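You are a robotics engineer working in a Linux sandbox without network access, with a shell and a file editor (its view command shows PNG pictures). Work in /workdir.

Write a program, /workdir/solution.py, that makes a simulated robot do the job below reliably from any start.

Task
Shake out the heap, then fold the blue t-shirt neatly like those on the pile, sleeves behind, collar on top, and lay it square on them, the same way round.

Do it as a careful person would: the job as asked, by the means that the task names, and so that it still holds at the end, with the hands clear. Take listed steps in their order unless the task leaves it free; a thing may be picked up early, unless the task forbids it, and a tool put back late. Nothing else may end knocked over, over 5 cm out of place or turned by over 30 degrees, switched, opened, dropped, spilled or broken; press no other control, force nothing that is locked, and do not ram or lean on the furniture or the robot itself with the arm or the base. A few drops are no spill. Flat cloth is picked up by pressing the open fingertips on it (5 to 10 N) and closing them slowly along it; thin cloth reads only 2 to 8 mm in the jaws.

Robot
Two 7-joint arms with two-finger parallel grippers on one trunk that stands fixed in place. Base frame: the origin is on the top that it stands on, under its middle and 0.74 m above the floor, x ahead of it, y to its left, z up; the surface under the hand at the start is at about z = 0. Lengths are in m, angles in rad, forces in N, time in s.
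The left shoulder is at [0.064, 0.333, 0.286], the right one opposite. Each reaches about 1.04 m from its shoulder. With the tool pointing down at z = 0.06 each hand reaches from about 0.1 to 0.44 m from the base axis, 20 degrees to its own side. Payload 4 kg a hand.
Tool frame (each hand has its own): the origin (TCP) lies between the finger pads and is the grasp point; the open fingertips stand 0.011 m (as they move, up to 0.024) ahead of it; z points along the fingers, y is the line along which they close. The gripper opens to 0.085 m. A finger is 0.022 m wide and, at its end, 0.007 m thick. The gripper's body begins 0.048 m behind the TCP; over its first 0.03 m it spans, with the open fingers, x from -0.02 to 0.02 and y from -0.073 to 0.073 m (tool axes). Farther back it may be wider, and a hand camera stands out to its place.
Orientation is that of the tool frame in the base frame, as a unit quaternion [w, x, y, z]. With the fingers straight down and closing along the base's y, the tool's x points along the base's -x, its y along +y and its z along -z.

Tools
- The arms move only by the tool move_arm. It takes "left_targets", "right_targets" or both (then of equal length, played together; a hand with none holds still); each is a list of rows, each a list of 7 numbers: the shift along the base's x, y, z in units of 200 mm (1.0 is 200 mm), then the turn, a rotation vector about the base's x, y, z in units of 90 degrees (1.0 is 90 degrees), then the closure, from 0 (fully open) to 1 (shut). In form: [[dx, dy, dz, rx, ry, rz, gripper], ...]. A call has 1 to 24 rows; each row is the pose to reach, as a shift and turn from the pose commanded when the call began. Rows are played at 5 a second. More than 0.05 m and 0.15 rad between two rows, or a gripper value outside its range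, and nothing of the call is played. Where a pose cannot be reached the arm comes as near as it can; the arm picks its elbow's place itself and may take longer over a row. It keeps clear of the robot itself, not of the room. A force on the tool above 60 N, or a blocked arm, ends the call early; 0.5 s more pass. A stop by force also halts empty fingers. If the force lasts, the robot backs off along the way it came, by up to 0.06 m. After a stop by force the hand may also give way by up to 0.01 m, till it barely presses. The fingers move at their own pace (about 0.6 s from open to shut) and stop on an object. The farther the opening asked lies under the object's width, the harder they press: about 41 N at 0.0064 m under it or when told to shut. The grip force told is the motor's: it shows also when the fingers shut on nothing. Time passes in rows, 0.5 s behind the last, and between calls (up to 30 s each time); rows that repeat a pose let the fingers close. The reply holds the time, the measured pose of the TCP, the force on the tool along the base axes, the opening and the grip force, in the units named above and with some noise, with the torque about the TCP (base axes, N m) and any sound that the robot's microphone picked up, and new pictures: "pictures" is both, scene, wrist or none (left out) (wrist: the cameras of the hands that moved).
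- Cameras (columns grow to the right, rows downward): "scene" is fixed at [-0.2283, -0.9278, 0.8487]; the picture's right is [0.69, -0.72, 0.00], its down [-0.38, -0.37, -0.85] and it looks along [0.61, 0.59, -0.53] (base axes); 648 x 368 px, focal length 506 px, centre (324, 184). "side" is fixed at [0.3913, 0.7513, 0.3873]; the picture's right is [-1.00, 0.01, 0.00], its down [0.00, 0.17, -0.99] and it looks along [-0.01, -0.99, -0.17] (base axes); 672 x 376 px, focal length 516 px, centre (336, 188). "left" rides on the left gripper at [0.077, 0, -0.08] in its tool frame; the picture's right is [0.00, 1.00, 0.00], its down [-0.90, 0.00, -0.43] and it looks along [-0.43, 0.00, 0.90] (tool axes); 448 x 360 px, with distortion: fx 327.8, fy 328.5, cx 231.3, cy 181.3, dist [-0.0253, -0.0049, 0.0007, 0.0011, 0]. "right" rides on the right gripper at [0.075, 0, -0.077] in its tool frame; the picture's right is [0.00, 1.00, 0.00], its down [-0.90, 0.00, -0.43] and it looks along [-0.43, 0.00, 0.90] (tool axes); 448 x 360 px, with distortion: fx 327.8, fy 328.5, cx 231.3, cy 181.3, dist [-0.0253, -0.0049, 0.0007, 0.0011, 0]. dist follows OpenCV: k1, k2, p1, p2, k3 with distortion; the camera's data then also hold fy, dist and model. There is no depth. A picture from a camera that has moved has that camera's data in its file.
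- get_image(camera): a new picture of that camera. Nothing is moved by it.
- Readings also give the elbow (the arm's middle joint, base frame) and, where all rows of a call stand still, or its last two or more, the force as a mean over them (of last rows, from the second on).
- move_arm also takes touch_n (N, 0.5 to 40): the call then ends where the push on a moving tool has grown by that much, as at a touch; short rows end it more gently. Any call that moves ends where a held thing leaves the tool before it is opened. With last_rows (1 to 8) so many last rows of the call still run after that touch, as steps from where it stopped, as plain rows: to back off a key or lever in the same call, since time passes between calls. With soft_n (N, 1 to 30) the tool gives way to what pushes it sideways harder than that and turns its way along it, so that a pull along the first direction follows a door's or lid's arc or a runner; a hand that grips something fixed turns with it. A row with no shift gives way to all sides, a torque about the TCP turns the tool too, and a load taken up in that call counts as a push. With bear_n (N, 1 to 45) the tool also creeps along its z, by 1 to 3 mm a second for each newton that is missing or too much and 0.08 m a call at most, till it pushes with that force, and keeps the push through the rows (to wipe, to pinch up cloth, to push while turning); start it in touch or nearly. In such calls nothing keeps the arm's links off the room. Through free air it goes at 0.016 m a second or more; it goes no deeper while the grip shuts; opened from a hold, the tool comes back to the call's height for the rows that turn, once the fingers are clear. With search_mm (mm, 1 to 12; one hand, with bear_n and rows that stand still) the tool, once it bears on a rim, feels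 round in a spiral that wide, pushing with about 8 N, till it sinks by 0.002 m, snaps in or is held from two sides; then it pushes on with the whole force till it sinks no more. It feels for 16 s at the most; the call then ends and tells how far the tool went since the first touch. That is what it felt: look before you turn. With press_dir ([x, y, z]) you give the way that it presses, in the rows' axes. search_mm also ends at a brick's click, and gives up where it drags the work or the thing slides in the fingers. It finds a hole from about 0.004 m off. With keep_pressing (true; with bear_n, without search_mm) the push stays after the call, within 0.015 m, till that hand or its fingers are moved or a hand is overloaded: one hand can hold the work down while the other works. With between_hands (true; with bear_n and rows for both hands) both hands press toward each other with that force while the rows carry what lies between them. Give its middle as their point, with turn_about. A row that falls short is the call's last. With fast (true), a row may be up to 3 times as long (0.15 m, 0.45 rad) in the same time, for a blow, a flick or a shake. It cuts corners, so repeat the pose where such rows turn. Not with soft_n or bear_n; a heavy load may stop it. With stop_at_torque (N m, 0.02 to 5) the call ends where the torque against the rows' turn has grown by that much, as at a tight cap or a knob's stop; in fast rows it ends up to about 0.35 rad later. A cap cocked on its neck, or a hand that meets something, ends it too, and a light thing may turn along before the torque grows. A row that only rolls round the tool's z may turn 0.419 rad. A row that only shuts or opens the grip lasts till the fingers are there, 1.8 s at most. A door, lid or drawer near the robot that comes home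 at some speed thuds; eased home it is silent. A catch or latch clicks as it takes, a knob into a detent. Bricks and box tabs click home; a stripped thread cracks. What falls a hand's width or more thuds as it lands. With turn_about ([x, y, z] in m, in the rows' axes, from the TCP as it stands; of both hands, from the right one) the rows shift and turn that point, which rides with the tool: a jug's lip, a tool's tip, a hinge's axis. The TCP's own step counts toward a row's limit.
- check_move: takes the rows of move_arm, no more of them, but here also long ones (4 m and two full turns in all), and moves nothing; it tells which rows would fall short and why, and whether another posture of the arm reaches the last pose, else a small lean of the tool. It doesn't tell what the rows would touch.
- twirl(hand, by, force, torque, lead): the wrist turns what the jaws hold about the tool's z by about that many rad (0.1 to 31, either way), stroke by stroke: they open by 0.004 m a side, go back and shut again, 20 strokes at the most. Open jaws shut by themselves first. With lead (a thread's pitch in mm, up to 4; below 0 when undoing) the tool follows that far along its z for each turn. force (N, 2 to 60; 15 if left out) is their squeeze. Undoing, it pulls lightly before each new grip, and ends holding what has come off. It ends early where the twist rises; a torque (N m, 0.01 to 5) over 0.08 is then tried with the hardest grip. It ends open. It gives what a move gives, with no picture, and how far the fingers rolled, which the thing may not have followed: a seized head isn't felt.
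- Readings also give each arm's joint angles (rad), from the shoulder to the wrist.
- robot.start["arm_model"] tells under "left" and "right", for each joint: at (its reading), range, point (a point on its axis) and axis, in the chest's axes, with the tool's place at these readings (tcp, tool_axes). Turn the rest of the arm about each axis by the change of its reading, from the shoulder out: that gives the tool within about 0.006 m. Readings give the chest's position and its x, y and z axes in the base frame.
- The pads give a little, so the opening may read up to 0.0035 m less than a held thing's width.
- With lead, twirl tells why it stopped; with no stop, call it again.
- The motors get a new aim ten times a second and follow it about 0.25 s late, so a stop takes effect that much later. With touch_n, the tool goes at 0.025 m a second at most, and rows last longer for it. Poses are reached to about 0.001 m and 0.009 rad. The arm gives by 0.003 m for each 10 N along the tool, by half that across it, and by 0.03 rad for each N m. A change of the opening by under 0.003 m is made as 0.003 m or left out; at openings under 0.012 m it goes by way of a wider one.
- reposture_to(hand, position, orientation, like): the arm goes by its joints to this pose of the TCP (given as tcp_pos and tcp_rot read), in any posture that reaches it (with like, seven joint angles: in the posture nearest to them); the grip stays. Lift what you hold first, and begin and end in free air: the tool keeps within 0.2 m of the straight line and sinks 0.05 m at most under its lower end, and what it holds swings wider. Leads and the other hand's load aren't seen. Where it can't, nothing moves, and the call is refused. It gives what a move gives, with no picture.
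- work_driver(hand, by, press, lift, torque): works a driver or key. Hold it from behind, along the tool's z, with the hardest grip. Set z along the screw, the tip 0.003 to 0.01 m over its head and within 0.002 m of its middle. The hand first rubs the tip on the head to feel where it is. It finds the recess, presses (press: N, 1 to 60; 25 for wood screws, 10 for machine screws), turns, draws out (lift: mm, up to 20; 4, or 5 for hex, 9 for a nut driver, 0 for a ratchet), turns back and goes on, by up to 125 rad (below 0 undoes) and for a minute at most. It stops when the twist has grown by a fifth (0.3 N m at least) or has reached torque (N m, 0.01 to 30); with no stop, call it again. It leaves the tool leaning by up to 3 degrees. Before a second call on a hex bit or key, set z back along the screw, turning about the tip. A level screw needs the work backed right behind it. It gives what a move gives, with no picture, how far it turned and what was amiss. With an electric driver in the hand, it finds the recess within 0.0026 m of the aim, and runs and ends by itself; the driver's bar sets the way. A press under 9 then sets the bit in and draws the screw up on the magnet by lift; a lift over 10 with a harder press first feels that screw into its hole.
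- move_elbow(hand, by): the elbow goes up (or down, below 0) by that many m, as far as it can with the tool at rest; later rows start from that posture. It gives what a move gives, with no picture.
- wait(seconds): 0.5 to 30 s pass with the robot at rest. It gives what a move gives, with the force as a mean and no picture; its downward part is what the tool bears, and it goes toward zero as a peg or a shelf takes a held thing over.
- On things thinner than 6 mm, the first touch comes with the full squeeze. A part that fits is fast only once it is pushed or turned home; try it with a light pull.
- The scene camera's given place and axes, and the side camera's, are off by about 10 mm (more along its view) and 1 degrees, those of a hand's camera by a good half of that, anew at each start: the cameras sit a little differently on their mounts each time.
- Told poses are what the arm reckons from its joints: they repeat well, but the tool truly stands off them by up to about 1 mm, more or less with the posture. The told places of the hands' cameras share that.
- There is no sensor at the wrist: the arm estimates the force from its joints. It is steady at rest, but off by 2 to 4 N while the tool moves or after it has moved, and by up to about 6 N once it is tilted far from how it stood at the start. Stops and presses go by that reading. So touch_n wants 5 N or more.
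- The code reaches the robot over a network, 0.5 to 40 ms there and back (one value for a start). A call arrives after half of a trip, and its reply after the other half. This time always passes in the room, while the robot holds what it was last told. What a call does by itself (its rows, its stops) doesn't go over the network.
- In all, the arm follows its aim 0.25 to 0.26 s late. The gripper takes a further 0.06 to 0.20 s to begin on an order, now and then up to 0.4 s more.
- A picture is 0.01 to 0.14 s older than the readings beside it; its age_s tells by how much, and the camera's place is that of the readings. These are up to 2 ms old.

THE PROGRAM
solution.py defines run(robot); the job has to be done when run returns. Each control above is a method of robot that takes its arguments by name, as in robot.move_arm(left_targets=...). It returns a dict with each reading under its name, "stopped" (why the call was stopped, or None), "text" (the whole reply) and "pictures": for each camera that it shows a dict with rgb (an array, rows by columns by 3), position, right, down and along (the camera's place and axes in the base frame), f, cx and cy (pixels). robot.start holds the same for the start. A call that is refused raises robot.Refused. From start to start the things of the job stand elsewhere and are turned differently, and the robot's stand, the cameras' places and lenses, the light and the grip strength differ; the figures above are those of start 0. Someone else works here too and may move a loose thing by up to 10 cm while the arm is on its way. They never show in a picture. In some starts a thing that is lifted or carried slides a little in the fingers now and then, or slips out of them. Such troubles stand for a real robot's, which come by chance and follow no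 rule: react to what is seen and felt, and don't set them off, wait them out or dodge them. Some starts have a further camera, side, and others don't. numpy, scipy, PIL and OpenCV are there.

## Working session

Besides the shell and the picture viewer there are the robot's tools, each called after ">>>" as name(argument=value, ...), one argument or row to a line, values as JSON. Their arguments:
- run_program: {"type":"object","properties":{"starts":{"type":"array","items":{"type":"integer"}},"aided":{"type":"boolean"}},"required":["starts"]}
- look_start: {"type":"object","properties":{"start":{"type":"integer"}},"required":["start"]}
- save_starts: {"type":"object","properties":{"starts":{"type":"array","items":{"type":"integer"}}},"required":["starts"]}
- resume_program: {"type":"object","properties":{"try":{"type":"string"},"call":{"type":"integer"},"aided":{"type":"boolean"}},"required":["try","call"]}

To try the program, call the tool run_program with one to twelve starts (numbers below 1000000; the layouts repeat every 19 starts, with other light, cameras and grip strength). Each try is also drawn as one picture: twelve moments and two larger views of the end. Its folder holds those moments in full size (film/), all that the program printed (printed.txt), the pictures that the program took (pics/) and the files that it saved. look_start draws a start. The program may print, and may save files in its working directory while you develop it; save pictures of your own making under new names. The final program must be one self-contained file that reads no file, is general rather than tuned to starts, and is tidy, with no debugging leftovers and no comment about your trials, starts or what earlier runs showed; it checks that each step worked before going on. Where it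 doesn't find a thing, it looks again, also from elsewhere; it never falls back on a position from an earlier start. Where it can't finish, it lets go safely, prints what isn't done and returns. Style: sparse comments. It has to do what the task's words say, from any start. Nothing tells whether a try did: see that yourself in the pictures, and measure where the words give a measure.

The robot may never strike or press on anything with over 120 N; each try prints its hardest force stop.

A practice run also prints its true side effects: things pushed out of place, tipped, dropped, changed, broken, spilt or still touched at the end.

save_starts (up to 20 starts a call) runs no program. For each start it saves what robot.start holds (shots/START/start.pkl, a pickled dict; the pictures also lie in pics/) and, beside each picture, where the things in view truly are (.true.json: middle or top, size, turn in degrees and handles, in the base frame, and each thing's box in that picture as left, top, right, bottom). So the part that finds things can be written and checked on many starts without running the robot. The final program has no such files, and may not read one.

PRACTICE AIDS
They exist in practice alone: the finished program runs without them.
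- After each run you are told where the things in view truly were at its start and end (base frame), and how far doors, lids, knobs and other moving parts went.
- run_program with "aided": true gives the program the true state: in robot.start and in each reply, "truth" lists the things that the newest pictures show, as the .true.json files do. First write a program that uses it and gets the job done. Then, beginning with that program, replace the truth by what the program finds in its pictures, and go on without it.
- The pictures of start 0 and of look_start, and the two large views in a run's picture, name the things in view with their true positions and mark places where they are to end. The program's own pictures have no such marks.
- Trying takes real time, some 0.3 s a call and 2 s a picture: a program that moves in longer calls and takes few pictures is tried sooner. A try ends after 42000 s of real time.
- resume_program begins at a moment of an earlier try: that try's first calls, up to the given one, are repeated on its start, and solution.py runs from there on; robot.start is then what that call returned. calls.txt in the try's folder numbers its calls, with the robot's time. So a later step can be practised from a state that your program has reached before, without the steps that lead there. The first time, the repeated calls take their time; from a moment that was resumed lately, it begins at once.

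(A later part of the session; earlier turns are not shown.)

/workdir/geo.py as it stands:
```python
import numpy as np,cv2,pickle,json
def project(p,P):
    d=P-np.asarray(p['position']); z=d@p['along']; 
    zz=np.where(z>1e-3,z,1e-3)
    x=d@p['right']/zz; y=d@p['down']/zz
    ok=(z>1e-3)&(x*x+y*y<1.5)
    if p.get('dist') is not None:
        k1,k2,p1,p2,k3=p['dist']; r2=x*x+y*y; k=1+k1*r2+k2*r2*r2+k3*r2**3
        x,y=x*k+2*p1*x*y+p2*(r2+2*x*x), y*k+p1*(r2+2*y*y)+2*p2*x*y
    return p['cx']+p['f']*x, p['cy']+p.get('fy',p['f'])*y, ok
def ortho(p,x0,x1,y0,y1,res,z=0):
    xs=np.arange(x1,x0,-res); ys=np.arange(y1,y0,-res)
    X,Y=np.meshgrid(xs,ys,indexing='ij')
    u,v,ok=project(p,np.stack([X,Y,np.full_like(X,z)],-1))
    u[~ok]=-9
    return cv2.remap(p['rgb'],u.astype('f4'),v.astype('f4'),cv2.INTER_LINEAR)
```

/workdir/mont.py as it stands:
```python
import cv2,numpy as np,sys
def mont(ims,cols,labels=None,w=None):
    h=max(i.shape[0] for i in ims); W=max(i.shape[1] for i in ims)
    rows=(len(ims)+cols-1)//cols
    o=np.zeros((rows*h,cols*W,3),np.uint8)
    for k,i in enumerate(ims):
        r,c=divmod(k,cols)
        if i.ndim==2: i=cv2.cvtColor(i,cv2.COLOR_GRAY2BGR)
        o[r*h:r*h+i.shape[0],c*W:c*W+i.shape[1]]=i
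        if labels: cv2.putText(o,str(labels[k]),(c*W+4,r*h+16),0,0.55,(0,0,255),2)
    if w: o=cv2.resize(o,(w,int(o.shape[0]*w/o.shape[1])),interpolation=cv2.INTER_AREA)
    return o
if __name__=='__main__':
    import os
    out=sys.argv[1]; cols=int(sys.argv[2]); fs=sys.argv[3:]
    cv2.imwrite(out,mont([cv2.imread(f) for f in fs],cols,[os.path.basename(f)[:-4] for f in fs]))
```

View /workdir/v/a.png

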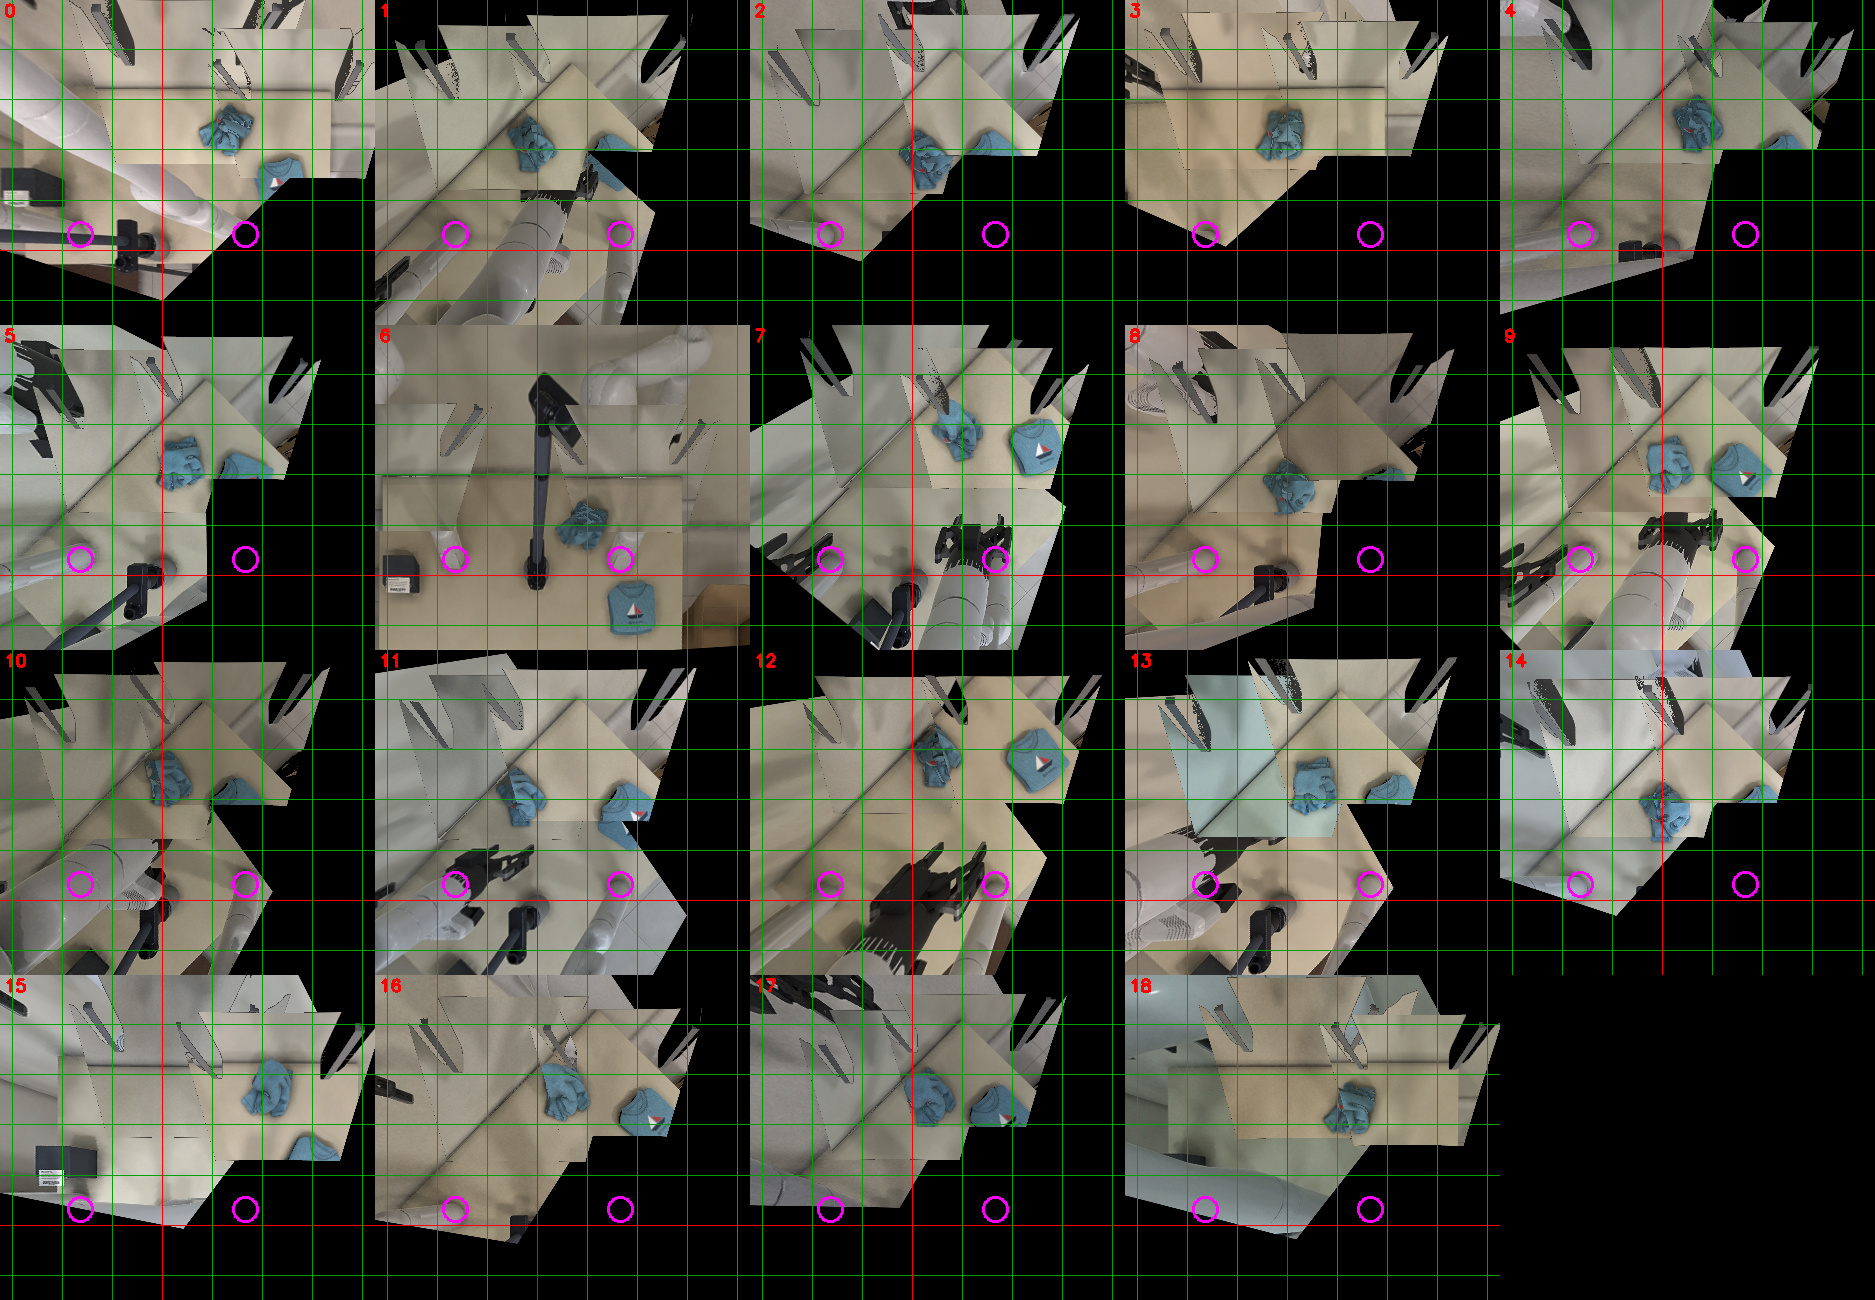

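>>> run_program(
  starts=[0],
  aided=true,
)

```text
start 0: the program ran to its end; ended at 17 s after 14 calls; force stops 0; side effects: tee is still touched; picture: runs/004_start0/film.png
truly, at the start (base frame, m): blue t-shirt middle [0.473, -0.26, 0.034], its own corners (two of the hem, then the upper outer ends) [[0.379, -0.24, 0.002], [0.455, -0.294, 0.001], [0.518, -0.349, 0.001], [0.475, -0.156, 0.001]], the middle of its top edge [0.579, -0.256, 0.009], 24% lying open; folded blue t-shirt middle [0.261, -0.486, 0.03], turned -77.0 degrees; folded blue t-shirt middle [0.254, -0.479, 0.01], turned -80.0 degrees
truly, at the end (base frame, m): blue t-shirt middle [0.412, -0.161, 0.395], its own corners (two of the hem, then the upper outer ends) [[0.374, -0.22, 0.322], [0.408, -0.168, 0.378], [0.454, -0.196, 0.318], [0.331, -0.141, 0.253]], the middle of its top edge [0.468, -0.09, 0.316], 14% lying open; label feeder middle [0.216, 0.42, 0.038], turned -90.0 degrees
001], [0.475, -0.156, 0.001]], 'lies_open': 0.24, 'neck': [0.579, -0.256, 0.009]}]
t=6.0 real=2.8 right [0.4701, -0.261, 0.2005] err 0.001 F [-1.2, 0.0, 1.3] w 0.0851 elb [0.2042, -0.155, 0.6411] 
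snap right None real 0.7 [{'name': 'blue t-shirt', 'centre': [0.473, -0.26, 0.034], 'corners': [[0.518, -0.362, 0.006], [0.581, -0.25, 0.002], [0.473, -0.139, 0.01], [0.374, -0.281, 0.004]], 'top_z': 0.121, 'own_corners': [[0.379, -0.24, 0.002], [0.455, -0.294, 0.001], [0.518, -0.349, 0.001], [0.475, -0.156, 0.001]], 'lies_open': 0.24, 'neck': [0.579, -0.256, 0.009]}]
t=7.9 real=20.3 right [0.4799, -0.2598, 0.0708] err 0.001 F [-2.2, -0.9, -0.3] w 0.0851 elb [0.279, -0.131, 0.5849] 
t=10.4 real=52.6 right [0.48, -0.2599, 0.0708] err 0.001 F [-2.2, -1.0, -0.2] w 0.0068 elb [0.279, -0.131, 0.5849] 
snap side None real 1.8 [{'name': 'blue t-shirt', 'centre': [0.474, -0.255, 0.028], 'corners': [[0.516, -0.361, 0.01], [0.583, -0.25, 0.002], [0.472, -0.138, 0.011], [0.375, -0.282, 0.006]], 'top_z': 0.109, 'own_corners': [[0.377, -0.244, 0.002], [0.455, -0.292, 0.001], [0.517, -0.35, 0.001], [0.476, -0.155, 0.001]], 'lies_open': 0.23, 'neck': [0.581, -0.256, 0.009]}]
t=16.7 real=173.0 right [0.4277, -0.1641, 0.4884] err 0.064 F [-1.2, 1.3, -0.9] w 0.0068 elb [0.147, -0.148, 0.6551] left [0.3498, 0.3387, 0.4031] err 0.012 F [-1.8, -0.9, 1.1] w 0.0851 elb [0.34, 0.6441, 0.306] 
snap side None real 1.3 [{'name': 'blue t-shirt', 'centre': [0.412, -0.161, 0.396], 'corners': [[0.383, -0.235, 0.344], [0.498, -0.18, 0.326], [0.461, -0.086, 0.315], [0.298, -0.165, 0.326]], 'top_z': 0.526, 'own_corners': [[0.373, -0.22, 0.322], [0.408, -0.168, 0.378], [0.454, -0.196, 0.318], [0.331, -0.141, 0.253]], 'lies_open': 0.14, 'neck': [0.469, -0.091, 0.316]}]
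snap left None real 1.5 [{'name': 'blue t-shirt', 'centre': [0.412, -0.161, 0.396], 'corners': [[0.384, -0.235, 0.344], [0.498, -0.18, 0.326], [0.461, -0.085, 0.315], [0.297, -0.164, 0.326]], 'top_z': 0.526, 'own_corners': [[0.373, -0.22, 0.322], [0.408, -0.168, 0.378], [0.454, -0.196, 0.318], [0.331, -0.141, 0.253]], 'lies_open': 0.14, 'neck': [0.468, -0.091, 0.316]}]
snap scene None real 1.2 [{'name': 'blue t-shirt', 'centre': [0.412, -0.161, 0.395], 'corners': [[0.384, -0.235, 0.344], [0.498, -0.18, 0.326], [0.46, -0.085, 0.315], [0.297, -0.164, 0.326]], 'top_z': 0.526, 'own_corners': [[0.374, -0.22, 0.322], [0.408, -0.168, 0.378], [0.454, -0.196, 0.318], [0.331, -0.141, 0.253]], 'lies_open': 0.14, 'neck': [0.468, -0.09, 0.316]}]
```

```bash
cd /workdir; ls -R runs/004_start0; cat runs/004_start0/calls.txt | cut -c1-200; cut -c1-300 runs/004_start0/printed.txt; python3 mont.py v/a.png 3 runs/004_start0/pics/*.png
```

```text
runs/004_start0:
calls.txt
film
film.png
log.pkl
pics
printed.txt
solution.py

runs/004_start0/film:
00_0s.png
01_0s.png
02_6s.png
03_6s.png
04_6s.png
05_17s.png
06_17s.png
07_17s.png
08_17s.png
09_17s.png
10_17s.png
11_17s.png

runs/004_start0/pics:
000_left.json
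000_left.png
000_right.json
000_right.png
000_scene.json
000_scene.png
000_side.json
000_side.png
002_left.json
002_left.png
003_right.json
003_right.png
005_right.json
005_right.png
008_right.json
008_right.png
011_side.json
011_side.png
014_side.json
014_side.png
015_left.json
015_left.png
016_scene.json
016_scene.png
1 1.9 s move_arm
2 2.0 s get_image
3 2.0 s get_image
4 4.7 s move_arm
5 4.7 s get_image
6 6.0 s move_arm
7 6.0 s get_image
8 7.9 s move_arm
9 10.4 s move_arm
10 10.4 s get_image
11 16.7 s move_arm
12 16.7 s get_image
13 16.8 s get_image
14 16.8 s get_image
/workdir/runs/004_start0 ['.link', 'solution.py', 'printed.txt', 'pics'] ['Refused', 'start']
[{'name': 'blue t-shirt', 'centre': [0.473, -0.26, 0.034], 'corners': [[0.518, -0.362, 0.006], [0.581, -0.25, 0.002], [0.473, -0.139, 0.01], [0.374, -0.281, 0.004]], 'top_z': 0.121, 'own_corners': [[0.379, -0.24, 0.002], [0.455, -0.294, 0.001], [0.518, -0.349, 0.001], [0.475, -0.156, 0.001]], 'lies_
t=1.9 real=5.4 left [0.3494, 0.2006, 0.4505] err 0.001 F [-2.1, 0.2, 0.0] w 0.0851 elb [0.143, 0.294, 0.6969] right [0.2999, -0.5, 0.3999] err 0.000 F [0.9, -0.9, 0.2] w 0.0851 elb [0.15, -0.3401, 0.6971] 
snap left None real 0.6 [{'name': 'blue t-shirt', 'centre': [0.473, -0.26, 0.034], 'corners': [[0.518, -0.362, 0.006], [0.581, -0.25, 0.002], [0.473, -0.139, 0.01], [0.374, -0.281, 0.004]], 'top_z': 0.121, 'own_corners': [[0.379, -0.24, 0.002], [0.455, -0.294, 0.001], [0.518, -0.349, 0.001], [0.475,
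snap right None real 0.7 [{'name': 'blue t-shirt', 'centre': [0.473, -0.26, 0.034], 'corners': [[0.518, -0.362, 0.006], [0.581, -0.25, 0.002], [0.473, -0.139, 0.01], [0.374, -0.281, 0.004]], 'top_z': 0.121, 'own_corners': [[0.379, -0.24, 0.002], [0.455, -0.294, 0.001], [0.518, -0.349, 0.001], [0.475
t=4.7 real=6.6 right [0.4702, -0.2613, 0.351] err 0.002 F [-1.4, 1.0, 0.3] w 0.0851 elb [0.247, -0.242, 0.652] 
snap right None real 0.5 [{'name': 'blue t-shirt', 'centre': [0.473, -0.26, 0.034], 'corners': [[0.518, -0.362, 0.006], [0.581, -0.25, 0.002], [0.473, -0.139, 0.01], [0.374, -0.281, 0.004]], 'top_z': 0.121, 'own_corners': [[0.379, -0.24, 0.002], [0.455, -0.294, 0.001], [0.518, -0.349, 0.001], [0.475
t=6.0 real=2.8 right [0.4701, -0.261, 0.2005] err 0.001 F [-1.2, 0.0, 1.3] w 0.0851 elb [0.2042, -0.155, 0.6411] 
snap right None real 0.7 [{'name': 'blue t-shirt', 'centre': [0.473, -0.26, 0.034], 'corners': [[0.518, -0.362, 0.006], [0.581, -0.25, 0.002], [0.473, -0.139, 0.01], [0.374, -0.281, 0.004]], 'top_z': 0.121, 'own_corners': [[0.379, -0.24, 0.002], [0.455, -0.294, 0.001], [0.518, -0.349, 0.001], [0.475
t=7.9 real=20.3 right [0.4799, -0.2598, 0.0708] err 0.001 F [-2.2, -0.9, -0.3] w 0.0851 elb [0.279, -0.131, 0.5849] 
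t=10.4 real=52.6 right [0.48, -0.2599, 0.0708] err 0.001 F [-2.2, -1.0, -0.2] w 0.0068 elb [0.279, -0.131, 0.5849] 
snap side None real 1.8 [{'name': 'blue t-shirt', 'centre': [0.474, -0.255, 0.028], 'corners': [[0.516, -0.361, 0.01], [0.583, -0.25, 0.002], [0.472, -0.138, 0.011], [0.375, -0.282, 0.006]], 'top_z': 0.109, 'own_corners': [[0.377, -0.244, 0.002], [0.455, -0.292, 0.001], [0.517, -0.35, 0.001], [0.476
t=16.7 real=173.0 right [0.4277, -0.1641, 0.4884] err 0.064 F [-1.2, 1.3, -0.9] w 0.0068 elb [0.147, -0.148, 0.6551] left [0.3498, 0.3387, 0.4031] err 0.012 F [-1.8, -0.9, 1.1] w 0.0851 elb [0.34, 0.6441, 0.306] 
snap side None real 1.3 [{'name': 'blue t-shirt', 'centre': [0.412, -0.161, 0.396], 'corners': [[0.383, -0.235, 0.344], [0.498, -0.18, 0.326], [0.461, -0.086, 0.315], [0.298, -0.165, 0.326]], 'top_z': 0.526, 'own_corners': [[0.373, -0.22, 0.322], [0.408, -0.168, 0.378], [0.454, -0.196, 0.318], [0.33
snap left None real 1.5 [{'name': 'blue t-shirt', 'centre': [0.412, -0.161, 0.396], 'corners': [[0.384, -0.235, 0.344], [0.498, -0.18, 0.326], [0.461, -0.085, 0.315], [0.297, -0.164, 0.326]], 'top_z': 0.526, 'own_corners': [[0.373, -0.22, 0.322], [0.408, -0.168, 0.378], [0.454, -0.196, 0.318], [0.33
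snap scene None real 1.2 [{'name': 'blue t-shirt', 'centre': [0.412, -0.161, 0.395], 'corners': [[0.384, -0.235, 0.344], [0.498, -0.18, 0.326], [0.46, -0.085, 0.315], [0.297, -0.164, 0.326]], 'top_z': 0.526, 'own_corners': [[0.374, -0.22, 0.322], [0.408, -0.168, 0.378], [0.454, -0.196, 0.318], [0.33
```

View /workdir/runs/004_start0/film.png

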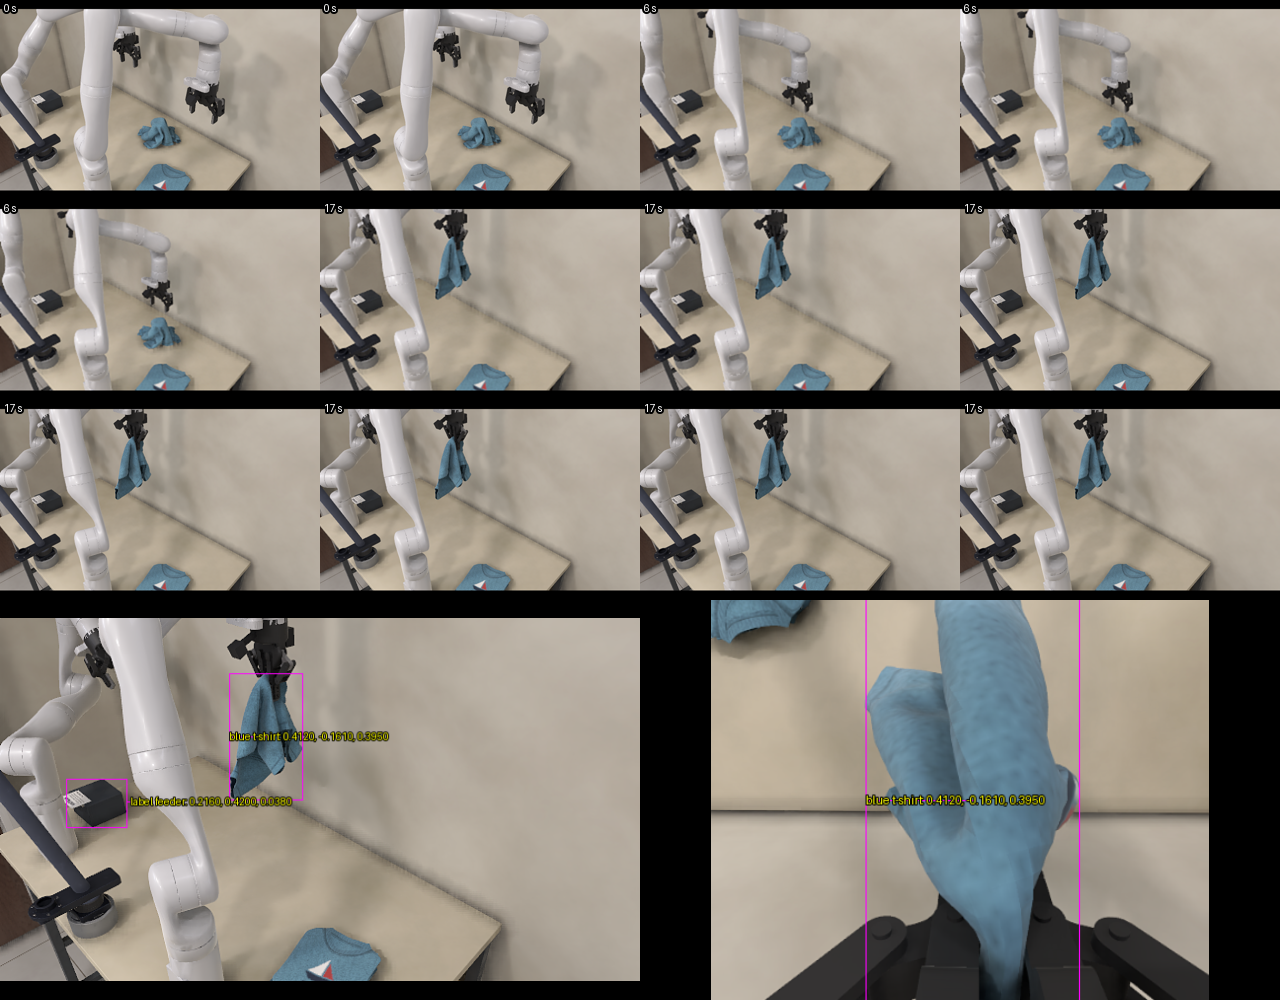

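View /workdir/v/a.png

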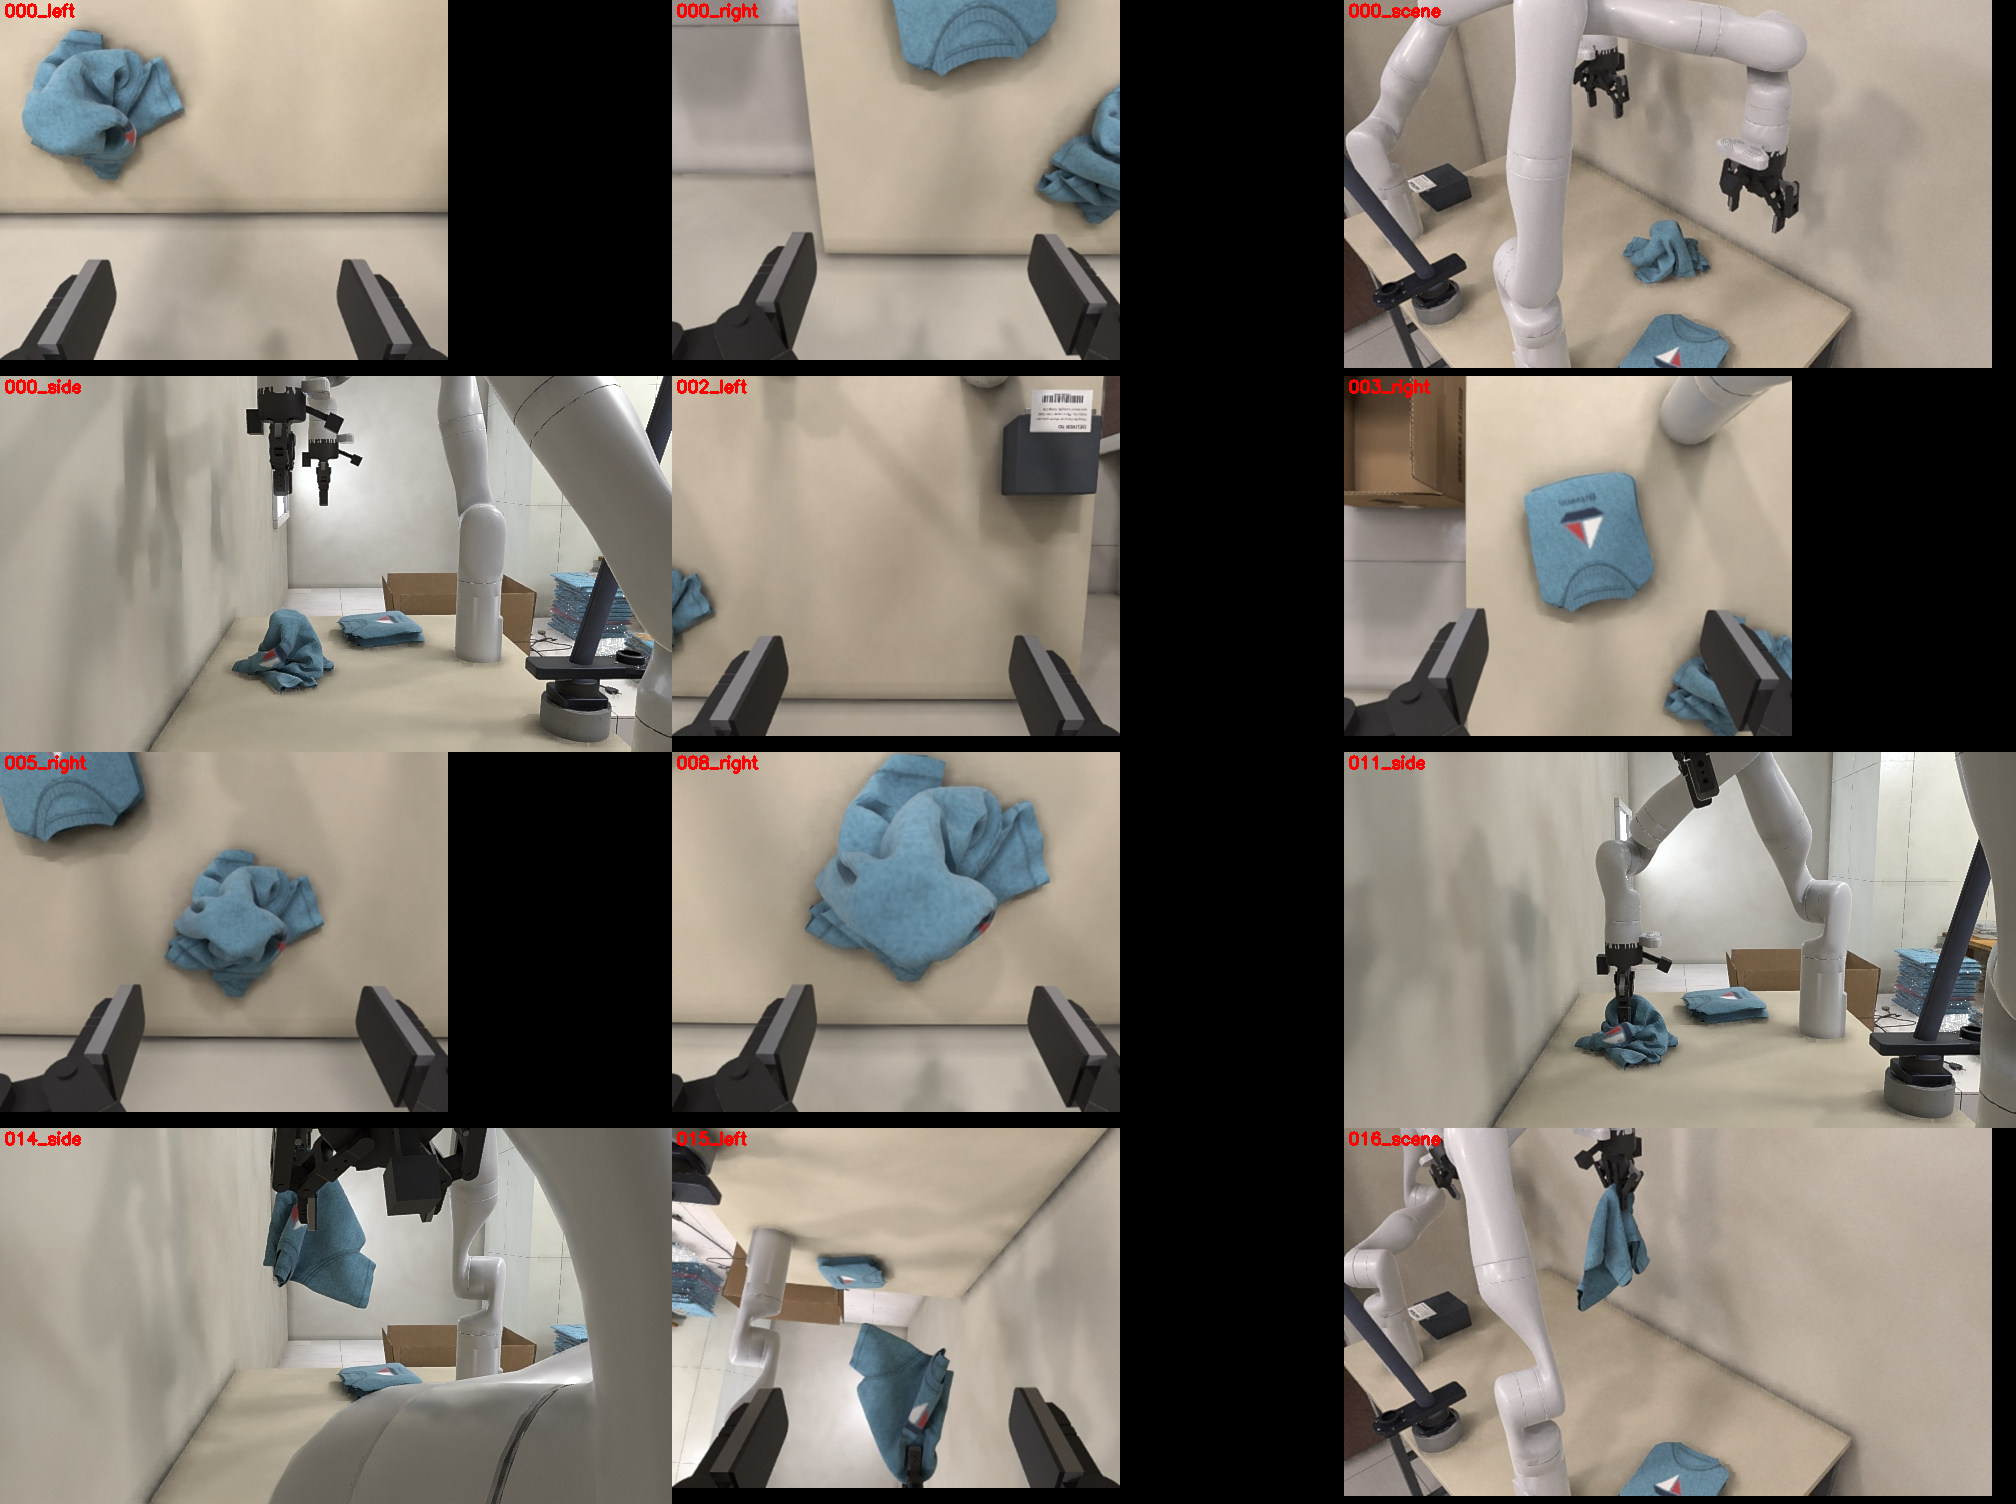

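```bash
cd /workdir; cat > t1.py <<'E'
from geo import *
from mont import *
L=pickle.load(open('runs/004_start0/log.pkl','rb'))
ims=[]
for k in (2,3):
    p=L[k]['pic']; o=ortho(p,0.33,0.63,-0.41,-0.11,0.0004,0.005)[...,::-1].copy()
    t=L[k]['read']['truth'][0]
    for n,P in zip(['h0','h1','s0','s1','neck'],t['own_corners']+[t['neck']]):
        c=(int((-0.11-P[1])/.0004),int((0.63-P[0])/.0004)); cv2.circle(o,c,5,(0,0,255),2); cv2.putText(o,n,c,0,.7,(0,255,255),2)
    ims.append(o)
cv2.imwrite('v/a.png',mont(ims,2))
print(L[3]['read']['text'])
E
python3 t1.py
cat > kin.py <<'E'
import numpy as np
class Arm:
    def __init__(s,start,hand):
        m=start['arm_model'][hand]
        C=np.array(start['chest axes'],float).T; c=np.array(start['chest position'],float)
        s.at=np.array(m['at']); s.lo,s.hi=np.array(m['range']).T
        s.axis=np.array(m['axis'])@C.T; s.axis/=np.linalg.norm(s.axis,axis=1)[:,None]
        s.point=np.array(m['point'])@C.T+c
        s.tcp=C@m['tcp']+c; s.tool=C@np.array(m['tool_axes']).T
        s.K=np.array([[[0,-a[2],a[1]],[a[2],0,-a[0]],[-a[1],a[0],0]] for a in s.axis]); s.K2=s.K@s.K
    def fk(s,q):
        d=q-s.at
        Rs=np.eye(3)+np.sin(d)[:,None,None]*s.K+(1-np.cos(d))[:,None,None]*s.K2
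        R=np.eye(3);t=np.zeros(3);P=np.empty((7,3));A=np.empty((7,3))
        for i in range(7):
            P[i]=R@s.point[i]+t; A[i]=R@s.axis[i]
            R=R@Rs[i]; t=P[i]-R@s.point[i]
        return R@s.tcp+t,R@s.tool,P,A
E
python3 -c "
from kin import *
import pickle
st=pickle.load(open('shots/0/start.pkl','rb'))
L=pickle.load(open('runs/004_start0/log.pkl','rb'))
np.set_printoptions(precision=4,suppress=True,linewidth=150)
for h in ('left','right'):
  a=Arm(st,h)
  p,R,P,A=a.fk(np.zeros(7)); print(p,R,P,A,sep='\n')
  for l in L:
    r=l['read'];q=np.array(r[h+'_joint angles']);p,R,P,A=a.fk(q);print(h,q,p-r[h+'_tcp_pos'],P[3]-r[h+'_elbow'])
"
```

```text
taken
[0.0599 0.3285 1.3305]
[[-1.     -0.0004 -0.    ]
 [ 0.0004 -1.      0.0001]
 [-0.      0.0001  1.    ]]
[[0.0599 0.3299 0.1575]
 [0.0599 0.3353 0.2858]
 [0.0599 0.3416 0.4961]
 [0.0599 0.3353 0.7066]
 [0.06   0.3289 0.915 ]
 [0.06   0.3287 1.021 ]
 [0.06   0.3285 1.1884]]
[[ 0.      0.     -1.    ]
 [ 0.0004  1.      0.    ]
 [-0.     -0.      1.    ]
 [ 0.0004  1.     -0.    ]
 [ 0.0001  0.      1.    ]
 [ 0.0005  1.     -0.0001]
 [-0.      0.0001  1.    ]]Traceback (most recent call last):
  File "<string>", line 11, in <module>
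    r=l['read'];q=np.array(r[h+'_joint angles']);p,R,P,A=a.fk(q);print(h,q,p-r[h+'_tcp_pos'],P[3]-r[h+'_elbow'])
                           ~^^^^^^^^^^^^^^^^^^^
KeyError: 'left_joint angles'
```

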